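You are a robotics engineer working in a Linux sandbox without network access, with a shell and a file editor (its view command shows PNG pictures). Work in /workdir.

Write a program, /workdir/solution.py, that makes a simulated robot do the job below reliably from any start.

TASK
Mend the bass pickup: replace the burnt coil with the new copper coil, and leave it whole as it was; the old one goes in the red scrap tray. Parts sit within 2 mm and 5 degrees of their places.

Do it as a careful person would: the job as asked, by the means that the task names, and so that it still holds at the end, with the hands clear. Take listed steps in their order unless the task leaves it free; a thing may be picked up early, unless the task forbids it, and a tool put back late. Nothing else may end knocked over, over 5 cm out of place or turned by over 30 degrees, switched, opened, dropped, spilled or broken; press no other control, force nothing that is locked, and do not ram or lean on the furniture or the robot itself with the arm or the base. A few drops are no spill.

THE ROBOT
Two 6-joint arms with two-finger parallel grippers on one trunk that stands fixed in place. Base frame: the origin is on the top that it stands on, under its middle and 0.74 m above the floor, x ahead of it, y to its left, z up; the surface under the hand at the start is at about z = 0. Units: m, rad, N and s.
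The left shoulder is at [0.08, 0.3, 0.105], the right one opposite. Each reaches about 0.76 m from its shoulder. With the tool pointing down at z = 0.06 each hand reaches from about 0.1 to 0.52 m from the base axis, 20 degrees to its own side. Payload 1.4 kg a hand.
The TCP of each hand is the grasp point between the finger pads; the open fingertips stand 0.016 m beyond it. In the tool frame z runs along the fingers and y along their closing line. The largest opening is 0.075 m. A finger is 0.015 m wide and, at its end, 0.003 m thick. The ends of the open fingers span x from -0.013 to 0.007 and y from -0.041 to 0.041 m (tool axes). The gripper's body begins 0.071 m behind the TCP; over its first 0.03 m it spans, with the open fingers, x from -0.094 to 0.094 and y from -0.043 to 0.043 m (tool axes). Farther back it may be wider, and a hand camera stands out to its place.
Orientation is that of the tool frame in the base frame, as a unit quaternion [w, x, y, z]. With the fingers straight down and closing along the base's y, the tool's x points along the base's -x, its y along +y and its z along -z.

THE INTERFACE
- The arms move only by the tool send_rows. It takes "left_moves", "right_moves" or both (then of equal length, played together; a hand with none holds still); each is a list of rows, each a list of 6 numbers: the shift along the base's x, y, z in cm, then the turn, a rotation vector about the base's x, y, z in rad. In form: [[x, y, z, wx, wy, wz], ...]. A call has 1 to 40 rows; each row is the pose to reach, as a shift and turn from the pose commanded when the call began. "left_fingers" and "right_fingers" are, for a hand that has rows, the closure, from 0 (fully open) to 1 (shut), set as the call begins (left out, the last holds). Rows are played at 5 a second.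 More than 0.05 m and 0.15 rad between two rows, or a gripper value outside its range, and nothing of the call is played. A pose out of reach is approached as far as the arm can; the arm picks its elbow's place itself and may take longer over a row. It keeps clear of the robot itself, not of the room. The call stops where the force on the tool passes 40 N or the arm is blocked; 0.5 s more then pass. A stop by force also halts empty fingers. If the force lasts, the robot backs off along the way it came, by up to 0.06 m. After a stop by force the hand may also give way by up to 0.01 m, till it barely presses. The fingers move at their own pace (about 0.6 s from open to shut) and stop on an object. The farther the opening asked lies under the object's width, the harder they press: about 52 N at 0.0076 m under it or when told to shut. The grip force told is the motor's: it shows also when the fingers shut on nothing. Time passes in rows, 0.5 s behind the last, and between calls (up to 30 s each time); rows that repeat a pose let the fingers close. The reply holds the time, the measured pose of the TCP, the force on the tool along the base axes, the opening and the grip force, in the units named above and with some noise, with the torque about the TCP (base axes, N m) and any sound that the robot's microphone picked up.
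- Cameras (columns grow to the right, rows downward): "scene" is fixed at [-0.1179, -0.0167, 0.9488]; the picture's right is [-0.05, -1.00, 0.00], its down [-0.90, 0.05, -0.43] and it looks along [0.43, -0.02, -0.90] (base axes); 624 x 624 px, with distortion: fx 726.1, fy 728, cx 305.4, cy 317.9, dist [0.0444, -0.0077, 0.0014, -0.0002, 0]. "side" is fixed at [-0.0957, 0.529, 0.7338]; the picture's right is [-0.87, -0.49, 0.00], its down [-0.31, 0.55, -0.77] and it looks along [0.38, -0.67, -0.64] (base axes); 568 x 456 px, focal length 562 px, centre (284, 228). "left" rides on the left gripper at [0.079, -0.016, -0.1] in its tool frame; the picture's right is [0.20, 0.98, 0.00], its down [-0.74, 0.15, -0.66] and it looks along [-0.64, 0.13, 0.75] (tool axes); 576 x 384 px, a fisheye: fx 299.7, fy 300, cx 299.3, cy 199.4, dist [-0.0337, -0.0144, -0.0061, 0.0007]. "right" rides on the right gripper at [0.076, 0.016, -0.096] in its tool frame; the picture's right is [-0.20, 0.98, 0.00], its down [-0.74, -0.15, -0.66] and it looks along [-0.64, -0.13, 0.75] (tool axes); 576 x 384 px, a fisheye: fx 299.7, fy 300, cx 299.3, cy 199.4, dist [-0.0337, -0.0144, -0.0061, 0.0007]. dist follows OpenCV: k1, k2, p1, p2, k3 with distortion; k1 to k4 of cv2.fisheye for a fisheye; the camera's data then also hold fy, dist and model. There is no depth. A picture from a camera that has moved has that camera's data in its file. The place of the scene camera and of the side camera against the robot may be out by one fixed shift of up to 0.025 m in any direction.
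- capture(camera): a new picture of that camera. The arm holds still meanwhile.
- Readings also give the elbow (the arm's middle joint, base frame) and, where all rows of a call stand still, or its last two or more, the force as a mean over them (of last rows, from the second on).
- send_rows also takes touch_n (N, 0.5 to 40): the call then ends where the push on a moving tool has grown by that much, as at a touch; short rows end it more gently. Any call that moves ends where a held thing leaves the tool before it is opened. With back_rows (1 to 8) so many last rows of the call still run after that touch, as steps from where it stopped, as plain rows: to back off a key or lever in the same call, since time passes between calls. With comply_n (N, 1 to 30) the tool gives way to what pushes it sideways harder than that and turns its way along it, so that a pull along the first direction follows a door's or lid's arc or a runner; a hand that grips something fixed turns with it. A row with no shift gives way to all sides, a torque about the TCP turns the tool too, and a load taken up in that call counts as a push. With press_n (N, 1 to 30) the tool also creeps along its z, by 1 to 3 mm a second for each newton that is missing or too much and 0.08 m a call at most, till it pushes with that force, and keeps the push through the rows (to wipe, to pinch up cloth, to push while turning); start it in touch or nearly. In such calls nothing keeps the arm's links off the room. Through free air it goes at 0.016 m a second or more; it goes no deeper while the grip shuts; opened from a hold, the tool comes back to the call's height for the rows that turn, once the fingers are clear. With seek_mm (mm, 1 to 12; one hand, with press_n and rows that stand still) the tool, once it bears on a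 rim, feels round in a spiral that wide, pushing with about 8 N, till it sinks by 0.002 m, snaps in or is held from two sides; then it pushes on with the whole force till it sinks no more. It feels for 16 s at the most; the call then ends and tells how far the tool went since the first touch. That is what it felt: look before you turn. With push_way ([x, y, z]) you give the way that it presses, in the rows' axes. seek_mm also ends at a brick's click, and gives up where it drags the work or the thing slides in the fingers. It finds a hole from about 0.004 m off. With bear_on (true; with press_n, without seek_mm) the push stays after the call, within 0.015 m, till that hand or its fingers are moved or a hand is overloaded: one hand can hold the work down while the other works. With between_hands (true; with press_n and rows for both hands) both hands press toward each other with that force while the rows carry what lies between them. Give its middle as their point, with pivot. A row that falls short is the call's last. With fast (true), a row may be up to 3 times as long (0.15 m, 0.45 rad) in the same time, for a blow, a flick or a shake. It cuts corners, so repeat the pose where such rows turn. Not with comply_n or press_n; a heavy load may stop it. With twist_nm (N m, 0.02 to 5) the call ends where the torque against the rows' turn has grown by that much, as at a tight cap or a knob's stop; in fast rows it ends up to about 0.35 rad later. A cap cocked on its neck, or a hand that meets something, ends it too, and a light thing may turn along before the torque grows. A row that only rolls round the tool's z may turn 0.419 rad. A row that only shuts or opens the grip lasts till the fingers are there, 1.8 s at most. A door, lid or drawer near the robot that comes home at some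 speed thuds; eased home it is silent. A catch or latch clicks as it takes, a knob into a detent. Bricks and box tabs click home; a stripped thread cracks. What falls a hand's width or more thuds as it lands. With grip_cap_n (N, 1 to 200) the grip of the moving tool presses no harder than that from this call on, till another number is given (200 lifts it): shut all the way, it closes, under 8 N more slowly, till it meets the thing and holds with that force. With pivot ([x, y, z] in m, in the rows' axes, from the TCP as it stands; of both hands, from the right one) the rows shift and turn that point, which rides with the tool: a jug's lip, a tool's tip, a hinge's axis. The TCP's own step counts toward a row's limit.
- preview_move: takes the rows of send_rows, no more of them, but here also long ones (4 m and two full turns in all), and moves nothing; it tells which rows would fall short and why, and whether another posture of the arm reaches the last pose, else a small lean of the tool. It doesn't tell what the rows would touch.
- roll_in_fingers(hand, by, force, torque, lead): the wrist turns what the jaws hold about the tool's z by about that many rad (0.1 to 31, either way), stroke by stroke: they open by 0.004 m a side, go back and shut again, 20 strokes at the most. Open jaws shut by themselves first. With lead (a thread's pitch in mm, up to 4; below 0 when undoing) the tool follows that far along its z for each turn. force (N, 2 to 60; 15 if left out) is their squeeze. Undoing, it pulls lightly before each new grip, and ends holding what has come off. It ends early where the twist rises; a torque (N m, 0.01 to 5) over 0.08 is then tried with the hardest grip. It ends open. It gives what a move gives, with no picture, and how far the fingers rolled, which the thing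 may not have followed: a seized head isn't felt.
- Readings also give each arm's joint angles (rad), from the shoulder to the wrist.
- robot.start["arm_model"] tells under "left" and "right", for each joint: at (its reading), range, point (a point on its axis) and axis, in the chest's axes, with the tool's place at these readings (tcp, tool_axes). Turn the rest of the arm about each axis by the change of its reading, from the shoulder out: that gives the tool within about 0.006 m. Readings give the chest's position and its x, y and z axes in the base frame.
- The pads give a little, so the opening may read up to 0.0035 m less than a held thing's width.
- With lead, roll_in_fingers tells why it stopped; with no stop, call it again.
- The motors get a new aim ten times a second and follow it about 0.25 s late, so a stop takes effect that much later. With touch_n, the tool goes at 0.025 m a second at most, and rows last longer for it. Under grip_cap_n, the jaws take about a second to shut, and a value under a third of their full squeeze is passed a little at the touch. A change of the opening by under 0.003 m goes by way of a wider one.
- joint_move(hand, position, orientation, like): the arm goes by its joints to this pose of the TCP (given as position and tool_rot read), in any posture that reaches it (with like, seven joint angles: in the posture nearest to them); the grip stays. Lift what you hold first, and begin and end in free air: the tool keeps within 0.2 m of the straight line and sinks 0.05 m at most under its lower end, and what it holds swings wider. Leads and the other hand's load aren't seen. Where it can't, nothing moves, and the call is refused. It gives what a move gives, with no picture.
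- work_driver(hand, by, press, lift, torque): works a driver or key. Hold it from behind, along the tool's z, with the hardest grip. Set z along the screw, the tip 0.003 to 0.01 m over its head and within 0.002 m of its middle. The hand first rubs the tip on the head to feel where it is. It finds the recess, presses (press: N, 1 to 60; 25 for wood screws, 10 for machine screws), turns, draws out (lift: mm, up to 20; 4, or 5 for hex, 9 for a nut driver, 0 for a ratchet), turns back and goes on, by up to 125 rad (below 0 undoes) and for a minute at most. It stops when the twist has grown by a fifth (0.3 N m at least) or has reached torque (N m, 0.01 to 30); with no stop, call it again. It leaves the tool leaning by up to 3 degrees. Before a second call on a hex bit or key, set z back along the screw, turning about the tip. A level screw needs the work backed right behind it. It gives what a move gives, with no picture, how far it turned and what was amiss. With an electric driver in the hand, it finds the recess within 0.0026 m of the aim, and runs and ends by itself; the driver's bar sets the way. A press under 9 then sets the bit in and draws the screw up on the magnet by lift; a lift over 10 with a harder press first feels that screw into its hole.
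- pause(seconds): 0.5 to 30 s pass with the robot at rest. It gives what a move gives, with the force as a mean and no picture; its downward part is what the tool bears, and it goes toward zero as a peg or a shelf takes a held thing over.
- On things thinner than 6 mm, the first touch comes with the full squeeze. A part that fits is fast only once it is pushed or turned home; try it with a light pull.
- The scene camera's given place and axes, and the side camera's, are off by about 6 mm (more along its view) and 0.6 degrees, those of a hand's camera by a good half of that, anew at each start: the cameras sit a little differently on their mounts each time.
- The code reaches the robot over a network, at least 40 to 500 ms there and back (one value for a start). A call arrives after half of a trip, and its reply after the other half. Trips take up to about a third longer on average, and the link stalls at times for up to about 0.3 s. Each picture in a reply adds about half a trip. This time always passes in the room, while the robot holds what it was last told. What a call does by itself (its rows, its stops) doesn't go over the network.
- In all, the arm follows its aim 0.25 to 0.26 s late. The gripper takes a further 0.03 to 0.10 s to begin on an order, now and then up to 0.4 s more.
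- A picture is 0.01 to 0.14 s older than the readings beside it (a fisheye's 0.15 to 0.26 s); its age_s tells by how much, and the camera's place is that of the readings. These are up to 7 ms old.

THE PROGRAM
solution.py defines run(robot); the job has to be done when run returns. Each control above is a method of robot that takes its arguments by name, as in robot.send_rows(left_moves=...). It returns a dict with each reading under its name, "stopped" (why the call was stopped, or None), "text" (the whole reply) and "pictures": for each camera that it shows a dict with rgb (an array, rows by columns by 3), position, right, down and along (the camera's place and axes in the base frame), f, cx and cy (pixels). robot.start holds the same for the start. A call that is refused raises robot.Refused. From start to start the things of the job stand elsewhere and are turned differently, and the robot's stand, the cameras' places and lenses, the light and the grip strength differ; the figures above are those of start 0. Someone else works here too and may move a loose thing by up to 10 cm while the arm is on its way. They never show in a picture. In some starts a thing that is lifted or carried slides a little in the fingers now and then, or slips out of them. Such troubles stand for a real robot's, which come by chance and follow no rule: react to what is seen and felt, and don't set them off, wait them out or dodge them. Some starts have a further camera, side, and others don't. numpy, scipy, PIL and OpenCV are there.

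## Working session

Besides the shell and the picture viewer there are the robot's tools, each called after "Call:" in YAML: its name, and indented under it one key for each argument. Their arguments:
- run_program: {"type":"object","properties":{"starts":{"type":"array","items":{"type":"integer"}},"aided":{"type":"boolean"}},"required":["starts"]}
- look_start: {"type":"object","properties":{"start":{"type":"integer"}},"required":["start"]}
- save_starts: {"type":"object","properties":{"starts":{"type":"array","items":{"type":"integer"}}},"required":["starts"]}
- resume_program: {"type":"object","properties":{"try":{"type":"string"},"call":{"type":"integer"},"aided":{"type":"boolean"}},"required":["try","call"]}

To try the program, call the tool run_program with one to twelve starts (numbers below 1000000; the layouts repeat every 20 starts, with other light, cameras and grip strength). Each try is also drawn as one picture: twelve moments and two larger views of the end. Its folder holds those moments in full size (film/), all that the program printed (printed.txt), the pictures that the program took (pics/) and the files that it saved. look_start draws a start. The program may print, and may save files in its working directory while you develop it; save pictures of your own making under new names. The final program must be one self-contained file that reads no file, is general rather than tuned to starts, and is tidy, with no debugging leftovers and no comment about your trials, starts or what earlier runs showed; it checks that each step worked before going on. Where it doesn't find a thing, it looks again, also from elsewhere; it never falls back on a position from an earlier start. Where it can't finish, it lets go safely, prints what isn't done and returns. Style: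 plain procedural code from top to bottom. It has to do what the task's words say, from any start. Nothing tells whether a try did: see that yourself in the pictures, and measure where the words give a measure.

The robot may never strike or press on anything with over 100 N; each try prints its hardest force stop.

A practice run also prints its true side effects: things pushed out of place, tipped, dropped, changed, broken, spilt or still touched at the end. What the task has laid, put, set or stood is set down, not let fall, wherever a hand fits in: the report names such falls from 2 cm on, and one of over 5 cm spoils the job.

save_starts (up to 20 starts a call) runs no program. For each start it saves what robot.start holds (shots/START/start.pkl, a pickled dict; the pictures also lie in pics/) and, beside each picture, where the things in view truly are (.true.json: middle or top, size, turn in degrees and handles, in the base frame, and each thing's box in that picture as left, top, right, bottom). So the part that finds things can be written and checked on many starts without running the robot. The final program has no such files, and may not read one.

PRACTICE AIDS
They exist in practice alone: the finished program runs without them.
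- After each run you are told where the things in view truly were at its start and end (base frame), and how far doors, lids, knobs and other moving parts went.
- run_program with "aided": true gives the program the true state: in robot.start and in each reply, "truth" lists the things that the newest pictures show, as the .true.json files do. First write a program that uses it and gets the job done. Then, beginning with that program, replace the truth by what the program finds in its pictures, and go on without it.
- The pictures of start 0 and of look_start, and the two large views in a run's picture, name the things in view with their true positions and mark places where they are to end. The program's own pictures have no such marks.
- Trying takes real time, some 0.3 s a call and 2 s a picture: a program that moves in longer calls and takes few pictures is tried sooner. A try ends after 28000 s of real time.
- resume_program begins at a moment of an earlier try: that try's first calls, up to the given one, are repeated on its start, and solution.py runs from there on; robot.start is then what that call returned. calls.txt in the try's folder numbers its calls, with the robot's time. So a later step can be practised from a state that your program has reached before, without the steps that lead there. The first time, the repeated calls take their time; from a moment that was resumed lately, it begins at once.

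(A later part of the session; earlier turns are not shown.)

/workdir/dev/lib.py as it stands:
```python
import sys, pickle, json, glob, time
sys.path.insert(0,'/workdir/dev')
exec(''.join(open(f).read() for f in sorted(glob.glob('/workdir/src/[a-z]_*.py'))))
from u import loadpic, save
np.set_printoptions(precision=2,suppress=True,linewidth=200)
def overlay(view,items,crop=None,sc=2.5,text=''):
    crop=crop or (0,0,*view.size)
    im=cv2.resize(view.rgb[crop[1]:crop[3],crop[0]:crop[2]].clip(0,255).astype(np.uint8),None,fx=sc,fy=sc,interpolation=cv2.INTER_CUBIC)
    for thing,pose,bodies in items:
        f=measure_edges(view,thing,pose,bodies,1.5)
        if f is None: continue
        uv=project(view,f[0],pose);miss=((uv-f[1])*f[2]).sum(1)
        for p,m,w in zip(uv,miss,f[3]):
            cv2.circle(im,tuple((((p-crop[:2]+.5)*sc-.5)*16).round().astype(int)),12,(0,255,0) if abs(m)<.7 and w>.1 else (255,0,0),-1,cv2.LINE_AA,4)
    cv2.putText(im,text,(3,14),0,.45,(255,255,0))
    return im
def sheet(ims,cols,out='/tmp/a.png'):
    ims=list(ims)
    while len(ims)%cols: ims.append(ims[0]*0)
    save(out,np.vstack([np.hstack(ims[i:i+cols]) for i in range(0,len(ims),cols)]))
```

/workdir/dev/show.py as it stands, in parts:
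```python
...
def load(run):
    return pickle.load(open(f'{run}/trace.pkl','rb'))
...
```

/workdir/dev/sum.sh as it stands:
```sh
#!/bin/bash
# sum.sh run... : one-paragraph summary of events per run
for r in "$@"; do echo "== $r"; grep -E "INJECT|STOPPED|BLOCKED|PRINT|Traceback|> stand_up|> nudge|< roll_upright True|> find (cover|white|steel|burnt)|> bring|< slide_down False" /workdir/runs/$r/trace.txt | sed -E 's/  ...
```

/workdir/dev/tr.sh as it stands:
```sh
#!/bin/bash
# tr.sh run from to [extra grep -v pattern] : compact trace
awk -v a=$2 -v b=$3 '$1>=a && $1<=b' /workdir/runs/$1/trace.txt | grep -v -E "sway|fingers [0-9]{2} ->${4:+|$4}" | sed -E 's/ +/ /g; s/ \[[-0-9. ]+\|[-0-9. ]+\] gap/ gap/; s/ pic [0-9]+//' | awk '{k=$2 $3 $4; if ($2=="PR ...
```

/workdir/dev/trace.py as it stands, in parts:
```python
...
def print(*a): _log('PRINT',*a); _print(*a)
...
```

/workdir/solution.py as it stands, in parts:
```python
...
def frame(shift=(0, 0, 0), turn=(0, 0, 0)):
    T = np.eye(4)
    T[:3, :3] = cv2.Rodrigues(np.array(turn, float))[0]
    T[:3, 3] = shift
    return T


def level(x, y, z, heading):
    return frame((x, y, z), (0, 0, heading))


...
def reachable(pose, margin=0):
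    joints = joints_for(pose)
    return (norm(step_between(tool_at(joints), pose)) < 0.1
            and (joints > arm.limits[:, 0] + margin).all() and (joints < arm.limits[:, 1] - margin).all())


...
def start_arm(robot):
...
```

```bash
cd /workdir && W=170 dev/tr.sh 047_start171 80 190 | head -120
```

```text
 80 move (274.8 -119.4 79.6 h-90.3 t0.0) gap 41.8 t 157
 81 see holder (275.3 -118.4 -0.2 h-90.3 t0.2) 97/100 
 81 see steel screen (275.5 -117.8 35.2 h-90.2 t0.3) 88/97 rel[-0.64 0.30 35.44 | -0.2 0.1 0.1] true [269, -115, 40] -90.0 0
 82 move (275.2 -118.5 64.8 h-90.3 t0.0) gap 41.8 t 159
 83 move (275.2 -118.5 54.1 h-90.3 t0.0) gap 41.8 t 160
 85 fingers 0 -> 20.9
 86 move (275.2 -118.5 77.5 h-90.3 t0.0) gap 20.9 t 168
 87 see steel screen (275.3 -116.1 58.4 h-90.0 t0.9) rel[-2.41 0.17 58.58 | 0.3 0.7 0.3] grip[-1.75 -0.01 -18.90 | 0.2 0.5 0.2] true [270, -114, 62] -90.0 1
 87 > park view
 88 move (275.9 -8.4 85.0 h-90.3 t0.0) gap 20.9 t 171
 91 move (213.8 -90.6 89.3 h-90.7 t0.3) gap 20.9 t 175
 91 INJECT steel screen (214.1 -88.5 70.5 h-90.5 t0.3)
 93 move (214.1 -90.2 104.4 h-90.6 t0.2) gap 59.8 t 178
 94 fingers 0 -> 0.0
 95 > locate steel screen
 96 see steel screen None 15/3 true [158, -85, 8] -81.0 0
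 96 see steel screen* None 24/3 true [158, -85, 8] -81.0 0
 97 move (210.4 -134.8 95.0 h-90.5 t0.0) gap 41.8 t 186
 98 see steel screen None 13/3 true [158, -85, 8] -81.0 0
 98 see steel screen* None 26/4 true [158, -85, 8] -81.0 0
 98 see steel screen (164.9 -86.5 3.0 h99.0 t0.7) 82/94 52/89 43/73 true [158, -85, 8] -81.0 0
 98 see steel screen* (160.2 -95.4 0.8 h99.0 t0.2) 56/92 55/60 49/62 true [158, -85, 8] -81.0 0
 98 > bring burnt coil scrap is_scrapped
 98 > take burnt coil
100 move (275.2 -118.4 79.8 h-90.3 t0.0) gap 40.9 t 192
101 see holder (275.3 -118.2 -0.5 h-90.4 t0.2) 97/100 
101 see burnt coil (276.3 -118.5 25.8 h-90.4 t0.2) 79/72/99 rel[0.21 1.03 26.37 | 0.0 -0.0 0.0] true [269, -115, 31] -90.0 0
102 move (275.2 -118.3 57.5 h-90.4 t0.0) gap 40.9 t 194
103 move (275.2 -118.3 43.8 h-90.4 t0.0) gap 40.9 t 195
105 fingers 0 -> 20.0
106 move (275.2 -118.3 77.1 h-90.4 t0.0) gap 20.0 t 204
107 see burnt coil (275.1 -117.4 58.2 h-90.1 t0.5) rel[-0.90 -0.01 58.71 | -0.4 0.3 0.3] grip[-1.09 0.06 -19.04 | -0.1 0.4 0.2] true [270, -114, 65] -90.0 0
107 > scrap view
109 move (184.0 -137.0 68.2 h-88.1 t2.6) gap 20.0 t 207
109 INJECT burnt coil (182.4 -135.6 48.0 h-88.2 t2.6)
111 move (182.6 -136.9 81.8 h-88.2 t2.7) gap 60.1 t 210
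112 fingers 0 -> 0.0
113 > locate burnt coil
114 see burnt coil None 21/18/36 true [179, -123, 14] -112.0 28
114 see burnt coil* None 26/38 true [179, -123, 14] -112.0 28
115 move (180.5 -145.3 95.0 h-88.2 t0.0) gap 40.7 t 218
116 see burnt coil None 19/15/38 true [179, -123, 14] -112.0 28
116 see burnt coil* None 24/37 true [179, -123, 14] -112.0 28
116 see burnt coil (187.7 -122.9 1.2 h68.0 t0.4) 59/55/100 55/51/81 49/46/84 true [179, -123, 14] -112.0 28
116 see burnt coil* (190.3 -126.0 -0.3 h67.8 t0.5) 55/98 54/97 61/75 true [179, -123, 14] -112.0 28
116 see burnt coil (182.1 -123.6 7.4 h-112.5 t29.1) 65/93/100 78/93/100 79/93/100 true [179, -123, 14] -112.0 28
116 see burnt coil* (225.5 -131.5 10.0 h95.3 t22.1) 80/95 78/96 75/98 true [179, -123, 14] -112.0 28
116 > bring copper coil fit is_fitted
116 > take copper coil
118 move (364.2 -62.3 95.0 h-124.8 t0.0) gap 40.7 t 230
119 see copper coil (380.0 -45.6 -2.7 h54.7 t0.9) 97/80/100 true [372, -41, 6] 55.0 0
119 see cover (375.7 -146.0 -0.4 h-90.8 t0.2) 95/100 true [370, -141, 14] -90.0 0
119 > choose_grip copper coil
120 < choose_grip (array([[ -0.58, 0.82, -0.01, 379.97]
121 move (379.9 -45.7 44.3 h-125.3 t0.0) gap 40.7 t 233
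122 see copper coil None 23/19/68 true [372, -41, 6] 55.0 0
122 see copper coil (377.8 -41.8 -0.3 h55.0 t0.6) 95/80/100 65/65/84 56/55/78 true [372, -41, 6] 55.0 0
123 move (377.8 -41.9 32.7 h-125.0 t0.0) gap 40.7 t 235
125 move (377.8 -41.9 19.0 h-125.0 t0.0) gap 40.7 t 240
129 fingers 0 -> 20.0
130 move (377.8 -41.9 55.7 h-125.0 t0.0) gap 20.0 t 256
131 see copper coil (377.1 -43.9 34.0 h55.0 t0.8) grip[1.88 -0.09 -16.62 | -0.1 -0.1 -0.0] true [372, -40, 38] 55.0 0
131 > fit view
131 > park view
131 > set_down (306.9 57.3 0.0 h133.3 t0.0)
132 move (305.6 58.7 28.6 h-46.7 t0.1) gap 20.0 t 262
133 see copper coil (305.4 57.9 8.6 h133.8 t0.8) grip[1.91 -0.10 -16.57 | -0.1 -0.1 -0.0] true [300, 59, 12] 134.0 1
134 move (305.6 58.7 14.6 h-46.6 t0.1) gap 20.0 t 264
137 move (306.7 58.7 45.1 h-47.1 t0.4) gap 41.1 t 268
137 < set_down True
137 > locate copper coil
138 see copper coil (307.3 57.5 2.0 h132.9 t0.8) 94/80/100 true [300, 59, 6] 133.0 0
138 see copper coil* (309.3 60.0 3.1 h132.9 t0.4) 56/88 true [300, 59, 6] 133.0 0
138 > take copper coil
140 move (324.3 39.2 95.0 h-47.1 t0.0) gap 41.1 t 272
141 see copper coil (309.0 56.6 1.0 h132.8 t1.1) 94/81/100 true [300, 59, 6] 133.0 0
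141 see white coil (183.1 23.1 3.3 h-90.3 t0.4) 92/75/100 true [173, 26, 7] -90.0 180
141 > choose_grip copper coil
142 < choose_grip (array([[ -0.68, -0.73, 0.01, 308.99]
143 move (309.1 56.5 48.0 h132.8 t0.0) gap 41.1 t 280
144 see copper coil (310.3 55.5 -0.5 h-47.4 t1.1) 32/32/94 true [300, 59, 6] 133.0 0
144 see copper coil (306.2 60.1 -0.1 h133.3 t0.1) 92/80/100 62/61/78 52/52/78 true [300, 59, 6] 133.0 0
145 move (306.2 60.1 32.9 h133.3 t0.0) gap 41.1 t 282
146 move (306.2 60.1 19.2 h133.3 t0.0) gap 41.1 t 284
148 fingers 0 -> 20.0
149 move (306.2 60.1 57.4 h133.3 t0.0) gap 20.0 t 292
150 see copper coil (306.3 59.5 36.0 h133.6 t1.2) grip[0.83 0.00 -17.57 | -0.1 -1.1 0.4] true [300, 61, 39] 134.0 1
150 > fit view
151 move (275.1 -117.9 74.0 h-90.8 t1.2) gap 20.0 t 300
151 > line_up 55.0
152 see holder (275.0 -118.6 -0.5 h-90.4 t0.1) 95/100 
152 see copper coil (274.4 -119.0 53.8 h-90.5 t0.6) rel[0.40 -0.45 54.29 | -0.6 -0.4 -0.2] grip[0.89 0.03 -17.48 | -0.1 -1.1 0.3] true [268, -116, 60] -90.0 1
152 < line_up True
152 > slide_down copper coil
155 < slide_down True
155 > press_home copper coil
156 see holder (274.5 -118.3 -0.4 h-90.3 t0.3) 88/100 
156 see copper coil (274.7 -118.5 24.1 h-91.2 t0.3) rel[0.16 0.26 24.53 | -0.1 0.0 -0.8] grip[0.81 0.26 -17.62 | -0.1 -0.8 -0.3] true [269, -115, 31] -90.0 0
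156 see copper coil (274.7 -118.4 24.0 h-91.2 t0.4) rel[0.03 0.28 24.36 | -0.1 0.2 -0.8] grip[0.68 0.28 -17.80 | -0.1 -0.7 -0.3] true [269, -115, 31] -90.0 0
156 < press_home True
159 move (274.4 -118.3 67.7 h-90.9 t1.1) gap 41.1 t 318
159 > locate copper coil
160 see holder (274.5 -118.8 0.5 h-90.3 t0.2) 96/100 
160 see copper coil (274.4 -118.7 24.1 h-90.3 t0.5) 93/81/100 rel[-0.15 -0.01 23.61 | -0.1 0.3 -0.0] true [269, -115, 31] -90.0 0
160 > bring steel screen fit is_fitted
160 > take steel screen
162 move (168.8 -111.2 95.0 h-81.0 t0.0) gap 41.1 t 322
163 see burnt coil (181.9 -123.9 9.1 h-112.3 t29.7) 91/78/100 true [179, -123, 14] -112.0 28
163 see steel screen (164.1 -86.7 3.8 h99.2 t0.7) 67/94 true [158, -85, 8] -81.0 0
163 see white coil (179.4 21.8 2.3 h-90.2 t0.1) 88/79/100 true [173, 26, 7] -90.0 180
163 > choose_grip steel screen
164 < choose_grip (array([[ 0.16, 0.99, 0. , 164.08]
165 move (164.1 -86.8 48.7 h-80.8 t0.0) gap 41.1 t 325
166 see steel screen (163.0 -85.0 4.0 h99.4 t0.7) 76/60 true [158, -85, 8] -81.0 0
166 see steel screen (163.0 -84.8 3.4 h99.4 t0.2) 76/60 57/63 52/42 true [158, -85, 8] -81.0 0
166 > find steel screen
167 see steel screen (182.3 53.0 14.5 h89.7 t0.2) 42/89 31/98 29/100 true [158, -85, 8] -81.0 0
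168 move (182.1 28.0 115.0 h-90.3 t0.0) gap 41.1 t 332
169 see steel screen None 17/83 true [158, -85, 8] -81.0 0
170 move (170.0 -230.0 140.0 h-147.5 t0.0) gap 41.1 t 338
```

```bash
cd /workdir && dev/sum.sh 047_start179 047_start173 047_start171; grep -n -i "blocked" runs/047_start179/trace.txt | cut -c1-250
```

```text
== 047_start179
19 cover park | 34 white park | 50 screen park | 66 burnt scrap | 77 INJECT burnt (336.9 -220.5 51.2 h-156 | 90 > nudge burnt | 120 copper fit | 133 INJECT copper (298.7 -114.5 64.0 h-1 | 193 screen fit | 230 white fit | 254 cover fit | 267 BLOCKED | 273 STOPPED the arm was blocked; the com | 287 > find cover | 321 INJECT cover (429.1 -96.1 26.5 h98.2 | 332 > stand_up cover [458.69 -89.89 -2.1 | 357 < roll_upright True | 365 > stand_up cover [458.69 -89.89 -2.1 | 385 < roll_upright True | 425 burnt scrap | 428 PRINT The pickup is mended and the b | 
== 047_start173
21 cover park | 37 white park | 48 INJECT white (241.7 -71.7 51.9 h-94.4 | 55 screen park | 65 INJECT screen (273.5 -2.3 66.5 h-82.9 | 74 burnt scrap | 84 INJECT burnt (270.0 -183.9 65.2 h-134 | 117 copper fit | 139 screen fit | 148 PRINT The screen is not in the finge | (x2) 182 < slide_down False | (x4) 273 PRINT The screen is not in the finge | (x4) 317 STOPPED the held thing left the tool | 317 PRINT The screen is not in the finge | (x2) 352 < slide_down False | (x4) 382 STOPPED the held thing left the tool | 382 PRINT The screen is not in the finge | 412 white fit | 418 > find white | 444 cover fit | 469 burnt scrap | 474 PRINT The pickup is mended and the b | 
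== 047_start171
23 cover park | 40 white park | 50 INJECT white (274.4 -116.5 61.8 h-88. | 78 screen park | 91 INJECT screen (214.1 -88.5 70.5 h-90. | 98 burnt scrap | 109 INJECT burnt (182.4 -135.6 48.0 h-88 | 116 copper fit | 160 screen fit | 166 > find screen | (x12) 550 PRINT Stopped: the screen could not  | 
413:267   BLOCKED
430:273   STOPPED stopped in row 7 (right hand): the arm was blocked; the commanded pose is now the measured one
```

```bash
cd /workdir && W=170 dev/tr.sh 047_start179 254 300 | head -70
```

```text
254 see holder (346.6 -111.9 0.0 h-89.5 t0.1) 96/98 
254 see white coil (346.9 -112.2 37.1 h-89.5 t0.3) 85/71/100 rel[0.30 0.33 37.07 | 0.0 -0.3 0.0] true [319, -115, 44] -90.0 0
254 > bring cover fit is_fitted
254 > take cover
256 move (424.6 -169.1 95.0 h-88.7 t0.0) gap 46.2 t 501
257 see burnt coil None 0/0/0 true [331, -276, 10] 179.0 0
257 see burnt coil None 40/38/66 37/37/66 42/40/57 true [331, -276, 10] 179.0 0
257 see cover (425.3 -148.1 -0.9 h-88.9 t0.3) 94/100 true [397, -150, 14] -89.0 0
257 > choose_grip cover
258 < choose_grip (array([[ 0.02, 1. , 0. , 425
259 move (425.4 -148.2 62.6 h-88.9 t0.0) gap 46.2 t 504
260 see cover None 23/0 true [443, -97, 14] -90.0 0
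260 see cover (459.5 -103.2 -1.4 h91.3 t0.0) 89/100 28/93 34/76 true [443, -97, 14] -90.0 0
261 move (460.1 -128.2 95.0 h-88.7 t0.0) gap 46.2 t 508
262 see cover None 28/59 true [443, -97, 14] -90.0 0
262 see cover (472.6 -92.3 -0.1 h90.9 t0.2) 93/100 53/94 53/84 true [443, -97, 14] -90.0 0
262 > choose_grip cover
263 < choose_grip (array([[ 0.02, 1. , 0. , 472.62]
264 move (472.7 -92.3 63.4 h-89.1 t0.0) gap 46.2 t 512
265 see cover (474.5 -94.5 2.7 h90.7 t0.2) 50/100 true [443, -97, 14] -90.0 0
265 see cover (474.6 -89.6 2.6 h90.7 t0.2) 95/100 71/97 64/90 true [443, -97, 14] -90.0 0
266 move (474.6 -89.6 66.1 h-89.3 t0.0) gap 46.2 t 514
267 move (474.6 -89.6 52.1 h-89.3 t0.0) gap 46.2 t 516
267 BLOCKED
268 move (495.8 -77.1 99.9 h-89.1 t7.3) gap 46.2 t 518
268 > locate cover
269 see cover None 13/25 true [443, -97, 14] -90.0 0
269 see cover* None 16/19 true [443, -97, 14] -90.0 0
269 see cover** None 19/19 true [443, -97, 14] -90.0 0
270 move (474.8 -114.6 95.0 h-89.3 t0.0) gap 46.2 t 521
271 see cover None 22/50 true [443, -97, 14] -90.0 0
271 see cover* None 26/50 true [443, -97, 14] -90.0 0
271 see cover** None 19/50 true [443, -97, 14] -90.0 0
271 see cover (488.7 -69.8 1.0 h92.9 t0.4) 32/100 28/80 25/89 true [443, -97, 14] -90.0 0
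271 see cover* (487.6 -52.3 -0.1 h90.6 t0.0) 45/86 44/83 35/100 true [443, -97, 14] -90.0 0
271 see cover** (485.4 -65.8 -0.9 h90.6 t0.3) 41/100 35/100 32/84 true [443, -97, 14] -90.0 0
271 see cover (489.3 -104.7 16.9 h90.5 t1.1) 64/89 50/89 42/100 true [443, -97, 14] -90.0 0
271 see cover* (489.1 -76.5 10.9 h90.7 t3.9) 91/100 91/100 87/100 true [443, -97, 14] -90.0 0
271 see cover** (486.8 -67.2 0.7 h90.7 t3.0) 44/100 43/100 41/100 true [443, -97, 14] -90.0 0
272 TEXT ['right hand out of reach, approached as far as the arm can: row 22 (row 22: joint 4 at its end (1 is at the shoulder); short by 0.007 m and 0.017 rad)']
273 STOPPED stopped in row 7 (right hand): the arm was blocked; the commanded pose is now the measured one
273 move (493.6 -54.8 110.6 h153.3 t21.0) gap 46.2 t 535
274 TEXT ['right hand out of reach, approached as far as the arm can: row 11 (row 11: joint 4 at its end (1 is at the shoulder); short by 0.008 m and 0.017 rad)']
275 TEXT ["right hand out of reach, approached as far as the arm can: row 2 (row 2: the arm can't take that pose from this posture; short by 0.011 m and 0.035 rad)"]
275 move (495.5 -49.2 137.8 h141.9 t24.8) gap 46.2 t 539
276 move (455.2 -73.7 95.0 h140.7 t0.0) gap 46.2 t 542
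277 see cover (476.0 -90.1 1.8 h90.3 t0.4) 95/100 true [443, -97, 14] -90.0 0
277 see cover* (475.4 -89.8 3.2 h90.3 t0.3) 65/100 true [443, -97, 14] -90.0 0
277 see cover** (476.8 -89.5 4.2 h90.6 t0.1) 34/100 true [443, -97, 14] -90.0 0
277 > take cover
279 TEXT ['right hand out of reach, approached as far as the arm can: row 15 (row 15: joint 4 at its end (1 is at the shoulder); short by 0.006 m and 0.122 rad)']
280 move (485.1 -80.9 69.5 h-156.4 t16.1) gap 46.2 t 550
281 TEXT ['right hand out of reach, approached as far as the arm can: row 20 (row 20: joint 4 at its end (1 is at the shoulder); short by 0.004 m and 0.035 rad)']
282 move (511.6 -70.1 128.5 h-100.3 t25.2) gap 46.2 t 557
283 move (476.1 -115.1 95.0 h-89.7 t0.0) gap 46.2 t 559
284 see cover None 42/60 true [431, -95, 13] -85.0 90
284 see cover (461.8 -91.4 -1.2 h95.3 t0.1) 58/100 23/100 20/100 true [431, -95, 13] -85.0 90
284 > choose_grip cover
285 < choose_grip (array([[ 0.09, 1. , 0. , 461.76]
286 move (461.8 -91.3 62.3 h-84.7 t0.0) gap 46.2 t 563
287 see cover (459.1 -88.6 -1.8 h95.5 t0.2) 54/100 true [431, -95, 13] -85.0 90
287 see cover (458.8 -88.8 -1.6 h94.9 t0.2) 48/100 34/94 38/78 true [431, -95, 13] -85.0 90
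287 > find cover
288 see cover None 36/47 40/35 38/26 true [431, -95, 13] -85.0 90
289 move (170.0 -230.0 140.0 h-147.5 t0.0) gap 46.2 t 572
290 see cover None 43/0 32/0 46/0 true [431, -95, 13] -85.0 90
291 see cover (427.6 -84.3 -0.5 h94.9 t0.5) 47/100 34/78 40/54 true [431, -95, 13] -85.0 90
292 move (429.7 -109.2 115.0 h-85.1 t0.0) gap 46.2 t 580
293 see cover (460.9 -91.6 -1.4 h95.2 t0.2) 52/100 30/93 26/88 true [431, -95, 13] -85.0 90
294 move (330.0 -330.0 140.0 h173.7 t0.0) gap 46.2 t 586
```

```bash
cd /workdir && W=170 dev/tr.sh 047_start173 139 200 | head -90
```

```text
139 see holder (272.2 -114.1 0.4 h-90.3 t0.2) 94/100 
139 see copper coil (272.4 -113.6 24.2 h-90.2 t0.6) 91/74/100 rel[-0.56 0.21 23.74 | -0.2 0.5 0.1] true [269, -115, 31] -90.0 0
139 > bring steel screen fit is_fitted
139 > take steel screen
141 move (248.8 26.1 95.0 h143.5 t0.0) gap 41.0 t 291
142 see steel screen (269.3 10.4 4.9 h143.4 t0.5) 71/100 true [265, 7, 4] -36.0 180
142 see cover (351.9 -125.4 -2.1 h-90.7 t0.2) 95/100 true [348, -127, 14] -90.0 0
142 > choose_grip steel screen
143 < choose_grip (array([[ 0.8 , 0.6 , -0. , 269.32]
144 move (269.3 10.4 47.9 h-36.6 t0.0) gap 41.0 t 299
145 see steel screen (270.4 10.6 6.9 h143.5 t0.0) 67/98 true [265, 7, 4] -36.0 180
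145 > screen_grip (270.4 10.6 6.9 h-36.5 t0.0) 0
145 < screen_grip (array([[ 0.8 , -0.6 , -0. , 270.39]
146 move (270.4 10.6 35.9 h-36.5 t0.0) gap 41.0 t 300
147 move (270.4 10.6 25.2 h-36.5 t0.0) gap 41.0 t 302
148 fingers 0 -> 0.0
148 PRINT The steel screen is not in the fingers.
149 > locate steel screen
150 see steel screen (270.6 9.3 6.7 h143.2 t0.3) 68/98 true [265, 7, 4] -36.0 180
150 see steel screen* (272.2 11.3 7.1 h143.3 t0.0) 59/93 true [265, 7, 4] -36.0 180
150 > take steel screen
152 move (250.6 24.3 95.0 h143.2 t0.0) gap 41.4 t 315
153 see steel screen (268.1 10.8 6.1 h143.4 t0.4) 70/100 true [265, 7, 4] -36.0 180
153 see cover (351.1 -125.3 -2.1 h-90.9 t0.2) 97/100 true [348, -127, 14] -90.0 0
153 > choose_grip steel screen
154 < choose_grip (array([[ -0.8 , -0.6 , 0. , 268.14]
155 move (268.2 10.7 49.1 h143.4 t0.0) gap 41.4 t 318
156 see steel screen (270.1 10.5 5.6 h143.3 t0.3) 73/100 true [265, 7, 4] -36.0 180
156 > screen_grip (270.1 10.5 5.6 h143.3 t0.3) 0
156 < screen_grip (array([[ -0.8 , 0.6 , 0. , 270.12]
157 move (270.1 10.5 34.6 h143.3 t0.0) gap 41.4 t 319
158 move (270.1 10.5 23.9 h143.3 t0.0) gap 41.4 t 321
159 fingers 0 -> 0.0
159 PRINT The steel screen is not in the fingers.
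160 > locate steel screen
161 see steel screen None 41/47 true [261, 3, 4] -34.0 180
161 see steel screen* (270.4 10.2 5.9 h143.1 t0.3) 37/86 true [261, 3, 4] -34.0 180
162 move (250.1 25.4 95.0 h143.3 t0.0) gap 41.8 t 328
163 see steel screen (267.9 12.9 5.8 h145.9 t0.2) 47/62 true [261, 3, 4] -34.0 180
163 see steel screen* (272.8 11.7 6.0 h146.2 t0.2) 68/93 true [261, 3, 4] -34.0 180
163 see steel screen (264.3 5.8 3.8 h146.2 t0.7) 67/100 45/86 42/90 true [261, 3, 4] -34.0 180
163 see steel screen* (258.6 4.9 -0.6 h146.0 t0.2) 73/94 68/98 71/91 true [261, 3, 4] -34.0 180
163 > take steel screen
165 move (243.6 19.7 95.0 h146.2 t0.0) gap 41.8 t 332
166 see steel screen (265.4 6.1 4.7 h146.2 t0.7) 72/100 true [261, 3, 4] -34.0 180
166 see cover (351.8 -124.8 -1.4 h-90.8 t0.2) 95/100 true [348, -127, 14] -90.0 0
166 > choose_grip steel screen
167 < choose_grip (array([[ -0.83, -0.56, -0.01, 265.36]
168 move (265.3 6.1 47.7 h146.2 t0.0) gap 41.8 t 335
169 see steel screen (265.6 6.2 5.0 h146.1 t0.4) 72/99 true [261, 3, 4] -34.0 180
169 > screen_grip (265.6 6.2 5.0 h146.1 t0.4) 0
169 < screen_grip (array([[ -0.83, 0.56, 0. , 265.64]
170 move (265.6 6.2 34.0 h146.1 t0.0) gap 41.8 t 337
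171 move (265.6 6.2 23.3 h146.1 t0.0) gap 41.8 t 338
173 fingers 0 -> 20.5
174 move (265.6 6.2 55.8 h146.1 t0.0) gap 20.5 t 346
175 see steel screen (265.8 5.9 38.3 h146.2 t0.3) grip[0.10 0.15 -16.57 | 0.0 0.1 0.1] true [261, 3, 36] -33.0 180
175 > fit view
176 move (271.9 -114.1 74.0 h-90.4 t0.1) gap 20.5 t 352
176 > line_up 55.0
177 see holder (273.8 -114.8 -0.2 h-90.4 t0.1) 96/98 
177 see steel screen (274.1 -116.0 58.2 h-90.7 t1.3) rel[1.22 0.45 58.47 | -0.5 -1.2 -0.3] grip[0.60 0.02 -16.21 | 0.1 -0.5 0.0] true [269, -117, 57] 90.0 179
179 see holder (273.0 -114.4 0.2 h-90.5 t0.1) 95/99 
179 see steel screen (273.1 -114.9 54.5 h-90.7 t1.1) rel[0.49 0.24 54.29 | -1.1 -0.5 -0.3] grip[0.62 0.04 -16.12 | -0.1 -0.3 0.0] true [269, -116, 53] 90.0 179
179 < line_up True
179 > slide_down steel screen
181 > circle_at 31.0
182 < slide_down False
183 move (272.8 -113.9 73.4 h-90.5 t0.3) gap 20.5 t 373
184 move (272.8 -113.9 73.4 h-90.5 t0.3) gap 20.5 t 375
184 > line_up 55.0
185 see holder (273.6 -113.9 -0.1 h-90.5 t0.2) 97/100 
185 see steel screen (272.0 -113.9 56.4 h-90.3 t0.2) rel[-0.03 -1.47 56.54 | 0.0 -0.0 0.2] grip[0.43 -0.01 -16.16 | -0.1 -0.4 0.1] true [268, -115, 55] 90.0 180
189 see holder (272.8 -113.7 0.2 h-90.3 t0.1) 95/99 
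189 see steel screen (273.6 -112.7 55.8 h-90.4 t0.8) rel[-1.06 0.92 55.68 | 0.3 0.7 -0.1] grip[0.16 0.05 -16.55 | 0.0 0.0 0.2] true [270, -115, 54] 90.0 179
193 see holder (273.0 -114.0 0.2 h-90.4 t0.1) 95/99 
193 see steel screen (272.9 -113.5 56.1 h-90.5 t0.4) rel[-0.55 0.09 55.86 | 0.1 -0.3 -0.1] grip[0.26 0.05 -16.58 | 0.0 -0.3 0.1] true [269, -115, 55] 90.0 180
193 < line_up True
193 > slide_down steel screen
195 > circle_at 31.0
196 < slide_down False
197 move (272.7 -113.8 73.8 h-90.5 t0.3) gap 20.5 t 415
198 move (272.7 -113.8 73.8 h-90.5 t0.3) gap 20.5 t 417
198 > line_up 55.0
199 see holder (273.9 -114.6 -0.3 h-90.5 t0.1) 96/100 
199 see steel screen (272.4 -114.3 55.9 h-90.4 t0.4) rel[-0.31 -1.37 56.17 | 0.1 -0.4 0.2] grip[0.01 0.05 -16.40 | 0.0 -0.6 0.1] true [267, -115, 54] 90.0 180
```

```bash
cd /workdir && awk '$1>=264 && $1<=284' runs/047_start179/trace.txt | grep -v " see " | cut -c1-260; grep -n "^ *26[5-9]\|^ *27[0-9]" runs/047_start179/calls.txt | cut -c1-200; cat dev/trace.py
```

```text
264   move (472.7 -92.3 63.4 h-89.1 t0.0) [-16.18 26.58 6.42 | 7.2 4.5 -0.2] gap 46.2 t 512
266   move (474.6 -89.6 66.1 h-89.3 t0.0) [-17.84 32.22 8.34 | 8.2 4.4 -0.1] gap 46.2 t 514
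267   move (474.6 -89.6 52.1 h-89.3 t0.0) [-12.23 21.42 11.78 | 6.3 3.6 0.1] gap 46.2 t 516
267   BLOCKED
268   move (495.8 -77.1 99.9 h-89.1 t7.3) [-29.65 47.74 -18.65 | 10.2 6.5 -0.3] gap 46.2 t 518
268  > locate cover
270   move (474.8 -114.6 95.0 h-89.3 t0.0) [-24.69 48.06 16.43 | 13.5 6.9 0.1] gap 46.2 t 521
272   TEXT ['right hand out of reach, approached as far as the arm can: row 22 (row 22: joint 4 at its end (1 is at the shoulder); short by 0.007 m and 0.017 rad)']
273   STOPPED stopped in row 7 (right hand): the arm was blocked; the commanded pose is now the measured one
273   move (493.6 -54.8 110.6 h153.3 t21.0) [0.52 5.80 -5.40 | 0.0 -0.0 -1.4] gap 46.2 t 535
274   TEXT ['right hand out of reach, approached as far as the arm can: row 11 (row 11: joint 4 at its end (1 is at the shoulder); short by 0.008 m and 0.017 rad)']
275   TEXT ["right hand out of reach, approached as far as the arm can: row 2 (row 2: the arm can't take that pose from this posture; short by 0.011 m and 0.035 rad)"]
275   move (495.5 -49.2 137.8 h141.9 t24.8) [-35.79 -55.89 -13.03 | -5.1 2.9 -0.1] gap 46.2 t 539
276   move (455.2 -73.7 95.0 h140.7 t0.0) [-24.91 -44.96 -13.51 | -9.4 4.3 -1.1] gap 46.2 t 542
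277  > take cover
278   fingers 46 -> 46.2
279   TEXT ['right hand out of reach, approached as far as the arm can: row 15 (row 15: joint 4 at its end (1 is at the shoulder); short by 0.006 m and 0.122 rad)']
280   move (485.1 -80.9 69.5 h-156.4 t16.1) [-9.02 -8.86 21.95 | -1.0 3.9 2.0] gap 46.2 t 550
281   TEXT ['right hand out of reach, approached as far as the arm can: row 20 (row 20: joint 4 at its end (1 is at the shoulder); short by 0.004 m and 0.035 rad)']
282   move (511.6 -70.1 128.5 h-100.3 t25.2) [-3.72 2.42 19.38 | 1.3 0.8 1.5] gap 46.2 t 557
283   move (476.1 -115.1 95.0 h-89.7 t0.0) [-27.32 48.65 26.11 | 14.1 7.0 1.3] gap 46.2 t 559
284   > choose_grip cover
265:265 512.3 s capture
266:266 514.3 s send_rows
267:267 516.2 s send_rows
268:268 518.1 s send_rows
269:269 518.3 s capture
270:270 521.4 s send_rows
271:271 521.6 s capture
272:272 532.4 s send_rows
273:273 535.0 s send_rows
274:274 537.9 s send_rows
275:275 539.0 s send_rows
276:276 542.3 s send_rows
277:277 542.4 s capture
278:278 543.7 s send_rows
279:279 547.6 s send_rows
# ---- development wrapper: logs to trace.txt / trace.pkl
import pickle as _pk, functools as _ft, traceback as _tb
np.set_printoptions(precision=2,suppress=True,linewidth=220)
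_T=SimpleNamespace(depth=0,calls=0,lines=[],fits=[],time=0,truth=None,views={},robot=None)
def _log(*a): _T.lines.append(f'{_T.calls:3d} '+' '*_T.depth+' '.join(str(x) for x in a))
def _p(T): return 'None' if T is None else '(%.1f %.1f %.1f h%.1f t%.1f)'%(*T[:3,3],heading_of(T)/DEG,min(tilt_of(T),np.pi-tilt_of(T))/DEG)
def _o(o): return '[%.2f %.2f %.2f | %.1f %.1f %.1f]'%(*o[:3],*(o[3:]/DEG))
def _fmt(x):
    if isinstance(x,SimpleNamespace): return getattr(x,'name','view')
    if isinstance(x,np.ndarray) and x.shape==(4,4): return _p(x)
    if isinstance(x,float): return '%.1f'%x
    if callable(x): return x.__name__
    return str(x)[:40]
class _Robot:
    def __init__(s,r): s.r=r; s.start=r.start; s.Refused=r.Refused
    def __getattr__(s,n):
        def f(**k):
            _T.calls+=1; r=getattr(s.r,n)(**k)
            if r.get('truth'): _T.truth=r['truth']
            if n=='send_rows':
                _T.time=r['time'];_T.F=r['right_wrist_force']
                if r['stopped']: _log('STOPPED',r['stopped'])
                t=r['text'].lower()
                for w in ('sound','out of reach'):
                    if w in t: _log('TEXT',[l for l in r['text'].split('\n') if w in l.lower()]); break
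            if n=='preview_move' and 'fall short' in r['text']: _log('PREVIEW',r['text'][28:130])
            if n=='capture': _T.lastpic=(_T.calls,k['camera'])
            return r
        return f
def _wrap(name,after=None):
    if name not in globals(): return
    f=globals()[name]
    @_ft.wraps(f)
    def g(*a,**k):
        if after is None: _log('>',name,*[_fmt(x) for x in a])
        _T.depth+=after is None
        try: r=f(*a,**k)
        finally: _T.depth-=after is None
        if after: after(r,*a,**k)
        elif r is not None and not isinstance(r,SimpleNamespace): _log('<',name,_fmt(r))
        return r
    globals()[name]=g
def _tr(thing):
    key={'holder':'cover','scrap tray':'red scrap','white coil':'white','steel screen':'screen'}.get(thing.name,thing.name)
    for t in _T.truth or []:
        if key in t['name'] and thing is not HOLDER and 'centre' in t: return f"true {[round(c*1000) for c in t['centre']]} {t['yaw']} {t['tilt']}"
    return ''
_scores=[]
def _att(t): return [a['outline'] is t.outline for a in t.attitudes].index(True) if hasattr(t,'attitudes') else 0
def _fit(r,view,thing,*a,**k): _scores.append(r[1])
def _col(r,*a,**k): _scores.append(-r-1e-9)
def _rec(r,view,thing,guesses,spread,*a,**k):
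    r=r[1] if r[0]>0.3 else None
    sc=[];
    for i,v in enumerate(_scores):
        if v<0: sc.append('/'.join('%d'%(abs(x)*100) for x in _scores[max(0,i-(2 if thing.keyed else 1)):i+1]))
    _scores.clear()
    extra=''
    if r is not None and thing is not HOLDER and HOLDER.pose is not None and norm(r[:2,3]-HOLDER.pose[:2,3])<15:
        o=offset_of(HOLDER.pose,r if (inv(HOLDER.pose)@r)[0,0]>0 else r@END_FOR_END);extra='rel'+_o(o)
    if r is not None and thing is arm.held: extra+=' grip'+_o(offset_of(OVER,inv(arm.tool)@(r if (inv(arm.tool)@r)[0,0]>0 else r@END_FOR_END)))
    _log('see',thing.name+'*'*_att(thing),'pic',view.pic[0],_p(r),' '.join(sorted(sc,key=lambda s:-max(map(int,s.split('/')[:-1]))*int(s.split('/')[-1]))[:3]),extra,_tr(thing))
    _T.fits.append(dict(pic=view.pic,thing=thing.name,toppled=_att(thing),pose=r,guesses=list(guesses)[:3],spread=spread,place=view.place,hidden=view.hidden,bodies=bodies_near(thing,r if thing is HOLDER else None),tool=arm.tool,joints=arm.joints,gap=arm.gap,held=arm.held and arm.held.name,stack=[p.name for p in stack],holder=HOLDER.pose,truth=_T.truth))
def _nv(r,*a): r.pic=_T.lastpic
def _sw(r,poses,*a,**k): _log('sway',_o(offset_of(poses[-1]@OVER,arm.tool@OVER)),'F',_T.F)
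def _gl(r,goal,*a,**k): _log('move',_p(goal),_o(offset_of(goal@OVER,arm.tool@OVER)),'gap %.1f t %.0f'%(arm.gap,_T.time))
_wrap('fit_pose',_fit);_wrap('colour_share',_col);_wrap('best_fit',_rec);_wrap('new_view',_nv);_wrap('sway',_sw);_wrap('glide',_gl);_wrap('travel',_gl)
_wrap('lower_to',lambda r,*a,**k: r or _log('BLOCKED'))
_wrap('set_fingers',lambda r,o:_log('fingers %.0f -> %.1f'%(o,arm.gap)))
_wrap('fit_mount',lambda r,*a:_log('mount',r[0][:3,3],'%.2f'%r[1]))
for _n in 'calibrate find take set_down park line_up slide_down press_home circle_at fit choose_grip scrap locate bring withdraw stand_up roll_upright screen_grip nudge top_direction'.split(): _wrap(_n)
_print=print
def print(*a): _log('PRINT',*a); _print(*a)
_run=run
def run(robot):
    try: _run(_Robot(robot))
    except Exception: _log(_tb.format_exc()); _print(_tb.format_exc()[-600:])
    _log('offsets',arm.offsets*1000,'play',arm.play*1000,'mount',arm.mount[:3,3])
    open('trace.txt','w').write('\n'.join(_T.lines)+'\n'); _pk.dump(_T.fits,open('trace.pkl','wb'))
```

```bash
cd /workdir && python3 - <<'E'
import pickle,numpy as np,glob
s=pickle.load(open(glob.glob('shots/*/start.pkl')[0],'rb'))
m=s['arm_model']['right']
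for k in m: print(k,np.round(np.array(m[k]),3).tolist())
E
ls runs/047_start179 runs/047_start179/film | head -40
```

```text
at [0.01, 0.453, 0.0, 1.286, 1.424, 1.554, -0.009]
range [[-2.583, 3.019], [-1.536, 2.059], [0.0, 0.0], [0.035, 3.054], [-1.536, 1.536], [0.035, 3.107], [-2.059, 2.059]]
point [[0.06, -0.3, -0.041], [0.08, -0.3, 0.0], [0.08, -0.3, 0.0], [0.196, -0.299, 0.237], [0.447, -0.296, 0.256], [0.485, -0.296, 0.181], [0.445, -0.296, 0.146]]
axis [[0.0, 0.0, 1.0], [-0.01, 1.0, 0.0], [0.0, 0.0, 0.0], [-0.01, 1.0, 0.0], [-0.01, 1.0, 0.0], [-1.0, -0.01, 0.021], [-0.021, 0.016, -1.0]]
runs/047_start179:
calls.txt
film
film.png
pics
printed.txt
solution.py
trace.pkl
trace.txt

runs/047_start179/film:
00_0s.png
01_33s.png
02_68s.png
03_104s.png
04_151s.png
05_222s.png
06_355s.png
07_493s.png
08_587s.png
09_673s.png
10_792s.png
11_902s.pngTraceback (most recent call last):
    return bound(*args, **kwds)
numpy._core._exceptions._UFuncOutputCastingError: Cannot cast ufunc 'multiply' output from dtype('float64') to dtype('bool') with casting rule 'same_kind'

During handling of the above exception, another exception occurred:

Traceback (most recent call last):
  File "<stdin>", line 4, in <module>
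numpy._core._exceptions._UFuncOutputCastingError: Cannot cast ufunc 'multiply' output from dtype('float64') to dtype('bool') with casting rule 'same_kind'
```

```bash
cd /workdir
cat > /tmp/reach.py <<'E'
import pickle,glob,numpy as np,sys
sys.path.insert(0,'/workdir')
from types import SimpleNamespace
import solution as S
s=pickle.load(open(glob.glob('/workdir/shots/*/start.pkl')[0],'rb'))
S.start_arm(SimpleNamespace(start=s))
for z in (15,30,60,90,115,140):
    out=[]
    for lean in (0,5,10,15,20,30):
        best=0
        for r in range(300,700,4):
            P=S.frame((60+r,-300,z),(0,-lean*S.DEG,0))@S.level(0,0,0,np.pi)@S.OVER
            if S.reachable(P): best=r
        out.append(best)
    print(z,out)
E
python3 /tmp/reach.py; grep -n "joints_for" src/*.py; cat dev/nudged.py; cat dev/mkresume.py; cat dev/resume.py; cat dev/resume2.py
```

```text
15 [464, 488, 508, 532, 552, 596]
30 [456, 480, 504, 524, 548, 592]
60 [436, 468, 492, 516, 536, 584]
90 [412, 444, 476, 500, 524, 568]
115 [384, 424, 456, 484, 512, 556]
140 [344, 392, 432, 464, 496, 544]
src/d_arm.py:47:def joints_for(pose):
src/d_arm.py:54:    joints = joints_for(pose)
src/d_arm.py:134:        start, end = path[-1], joints_for(pose)
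src/d_arm.py:151:    path = [joints_for(pose) for pose in poses] + [joints_for(poses[-1])] * 6
src/e_look.py:119:    return min((pose, pose @ END_FOR_END), key=lambda T: abs(joints_for(T @ OVER)[5]))
src/e_look.py:151:    start, end = arm.joints, joints_for(goal)
import glob,pickle,sys,numpy as np
PART=('cover','white','screen','copper','burnt')
for run in sorted(sum([glob.glob(f'/workdir/runs/{a}*') for a in sys.argv[1:]],[])):
    try: F=pickle.load(open(run+'/trace.pkl','rb'))
    except Exception: continue
    first={};mv={};leaf=None;near=[]
    for f in F:
        for t in f['truth'] or []:
            if 'centre' not in t or any(k in t['name'] for k in PART): continue
            c=np.array(t['centre'])*1000
            if 'pickup leaflet' in t['name'] and leaf is None: leaf=t
            L=first.setdefault(t['name'],[])
            d=min([np.linalg.norm(c-x) for x in L],default=99)
            if d>30 and (not L or not any(k in t['name'] for k in ('leaflet','tray'))): L.append(c)
            elif d>1.5: mv[t['name']]=max(mv.get(t['name'],0),round(d))
    if leaf:
        a=np.radians(leaf['yaw']+90);n=np.array([np.cos(a),np.sin(a)]);c=np.array(leaf['centre'][:2])*1000
        ds={}
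        for f in F:
            for t in f['truth'] or []:
                k=[k for k in PART if k in t['name']]
                if k and 'centre' in t and t['centre'][2]<0.02: ds[k[0]]=min(ds.get(k[0],999),round((c-np.array(t['centre'][:2])*1000)@n-96.5))
        near={k:v for k,v in ds.items() if v<75}
    print(run[14:],mv,near)
# mkresume.py run call partname [goal] -> dev/resume.py : wrapper that restores the program's state at that call
import sys,pickle,base64,re,numpy as np
run,call,name=sys.argv[1],int(sys.argv[2]),sys.argv[3]; goal=sys.argv[4] if len(sys.argv)>4 else 'park,is_parked'
F=[f for f in pickle.load(open(f'/workdir/runs/{run}/trace.pkl','rb')) if f['pic'][0]<=call and f['pic'][1]=='right']
s=pickle.load(open('/workdir/shots/%s/start.pkl'%run.split('start')[1],'rb'))
last=open(f'/workdir/runs/{run}/trace.txt').read().strip().split('\n')[-1]
off,play,_=[[float(x)/1000 for x in g.split()] for g in re.findall(r'\[([^\]]*)\]',last)]
f=F[-1]; poses={}
for g in F:
    if g['pose'] is not None and not g['toppled'] and g['pose'][2,3]<12: poses[g['thing']]=g['pose'].tolist()
st=dict(model={'right':s['arm_model']['right']},chest=list(s['chest position']),off=off,play=play,mount=(np.linalg.inv(f['tool'])@f['place']).tolist(),holder=f['holder'].tolist(),poses=poses,stack=[n for n in f['stack'] if n!=name])
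open('/workdir/dev/resume.py','w').write(f"""
_ST={st!r}
def _run(robot):
    robot.start=dict(robot.start); robot.start['arm_model']=_ST['model']; robot.start['chest position']=_ST['chest']
    start_arm(robot); arm.offsets=np.array(_ST['off']); arm.play=np.array(_ST['play']); arm.mount=np.array(_ST['mount']); arm.held=None
    read(robot.start); send([arm.joints])
    HOLDER.pose=np.array(_ST['holder']); HOLDER.reversed=False; HOLDER.known=True
    stack[:]=[p for n in _ST['stack'] for p in PARTS if p.name==n]
    for p in PARTS+[TRAY]: p.pose=seat_of(p) if is_in(p,stack) or p.name not in _ST['poses'] else np.array(_ST['poses'][p.name])
    part=[p for p in PARTS if p.name=={name!r}][0]
    origin=part.pose; part.pose=level(*arm.tool[:2,3],0,heading_of(arm.tool))
    set_fingers(part.width+20); locate(part); bring(part,{goal}); print('done')
""")

import pickle as _p2
_S={'model': {'right': {'at': [0.00977, 0.45012, 0.0, 1.28561, 1.4214, 1.55858, 0.01658], 'range': [[-2.58309, 3.01942], [-1.53589, 2.05949], [0.0, 0.0], [0.03491, 3.05433], [-1.53589, 1.53589], [0.03491, 3.10669], [-2.05949, 2.05949]], 'point': [[0.06, -0.3, -0.0409], [0.08, -0.2998, 0.0], [0.08, -0.2998, 0.0], [0.1948, -0.2987, 0.2377], [0.4463, -0.2962, 0.2567], [0.4847, -0.2959, 0.1821], [0.4447, -0.2958, 0.1475]], 'axis': [[0.0, 0.0, 1.0], [-0.0097, 1.0, 0.0], [0.0, 0.0, 0.0], [-0.0097, 1.0, 0.0], [-0.0097, 1.0, 0.0], [-0.9998, -0.0097, 0.0155], [-0.0156, 0.012, -0.9998]], 'slides': [False, False, False, False, False, False, False], 'tcp': [0.3986, -0.294, 0.0172], 'tool_axes': [[-0.9999, 0.0069, 0.0157], [0.0071, 0.9999, 0.0119], [-0.0156, 0.012, -0.9998]]}}, 'chest': [0.0002, 0.0001, 0.105]}
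def _run(robot):
    robot.start=dict(robot.start); robot.start['arm_model']=_S['model']; robot.start['chest position']=_S['chest']
    start_arm(robot); arm.held=None
    send([arm.joints]); set_fingers(75)
    arm.mount=inv(arm.tool)@given_place(robot.capture(camera='right')['pictures']['right'])
    HOLDER.pose=None; HOLDER.reversed=False; HOLDER.known=True; stack[:]=[]
    for p in PARTS: p.pose=level(900,900,0,0)
    calibrate(); need(TRAY)
    for p in (WHITE,COVER,SCREEN): need(p)
    BURNT.pose=raised(TRAY.pose,4)
    COPPER.pose=level(240,-100,40,0); travel(above(COPPER.pose,70)); set_fingers(41); locate(COPPER)
    bring(COPPER,fit,is_fitted); print('done')

import pickle as _p2
_S=%s
def _run(robot):
    robot.start=dict(robot.start); robot.start['arm_model']=_S['model']; robot.start['chest position']=_S['chest']
    start_arm(robot); arm.held=None
    send([arm.joints]); set_fingers(75)
    arm.mount=inv(arm.tool)@given_place(robot.capture(camera='right')['pictures']['right'])
    HOLDER.pose=None; HOLDER.reversed=False; HOLDER.known=True; stack[:]=[]
    for p in PARTS: p.pose=level(900,900,0,0)
    calibrate(); need(TRAY)
    for p in (WHITE,COVER,SCREEN): need(p)
    BURNT.pose=raised(TRAY.pose,4)
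    COPPER.pose=level(240,-100,40,0); travel(above(COPPER.pose,70)); set_fingers(41); locate(COPPER)
    bring(COPPER,fit,is_fitted); print('done')
```

```bash
cd /workdir && RAW=1 python3 dev/show.py 047_start171 2 1 0,0,576,384 98 163 166 2>&1 | tail -3; cat dev/show.py
```

```text
# show.py run out cols scale crop(x0,y0,x1,y1) pic[:thing] ...   overlays the logged fits (refit=1 refits with current models)
import sys,os
exec(open('/workdir/dev/lib.py').read())
def load(run):
    return pickle.load(open(f'{run}/trace.pkl','rb'))
def picpath(run,n):
    caps=[int(l.split()[0]) for l in open(run+'/calls.txt') if 'capture' in l]
    pics=sorted(p for p in glob.glob(run+'/pics/*.png') if '/000_' not in p)
    if len(pics)<len(caps):
        own=sorted({f['pic'][0] for f in load(run)});shift=caps[-len(pics)]-own[0];caps=[c-shift for c in caps[-len(pics):]]
    return pics[caps.index(n)]
def viewof(run,f):
    c=loadpic(picpath(run,f['pic'][0]));v=new_view(c,f['place']);v.hidden=f['hidden'];return v
TH={t.name:t for t in PARTS+[HOLDER,TRAY]}
if __name__=='__main__':
    run=glob.glob(f'/workdir/runs/{sys.argv[1]}')[0];F=load(run);ims=[];crop=tuple(map(int,sys.argv[4].split(',')))
    for a in sys.argv[5:]:
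        n,_,th=a.partition(':');fs={f['thing']:f for f in F if f['pic'][0]==int(n) and th in f['thing']}
        if not fs: fs={None:[f for f in F if f['pic'][0]==int(n)][0]}
        v=viewof(run,list(fs.values())[0])
        for k,f in fs.items():
            if k and hasattr(TH[k],'attitudes'): set_attitude(TH[k],TH[k].attitudes[int(f.get('toppled',0))])
        items=[] if os.environ.get('RAW') else [(TH[k],f['pose'] if f['pose'] is not None else f['guesses'][0],f['bodies']) for k,f in fs.items() if k and (f['pose'] is not None or f['guesses'])]
        ims.append(overlay(v,items,crop,float(sys.argv[3]),a))
    sheet(ims,int(sys.argv[2]))
```

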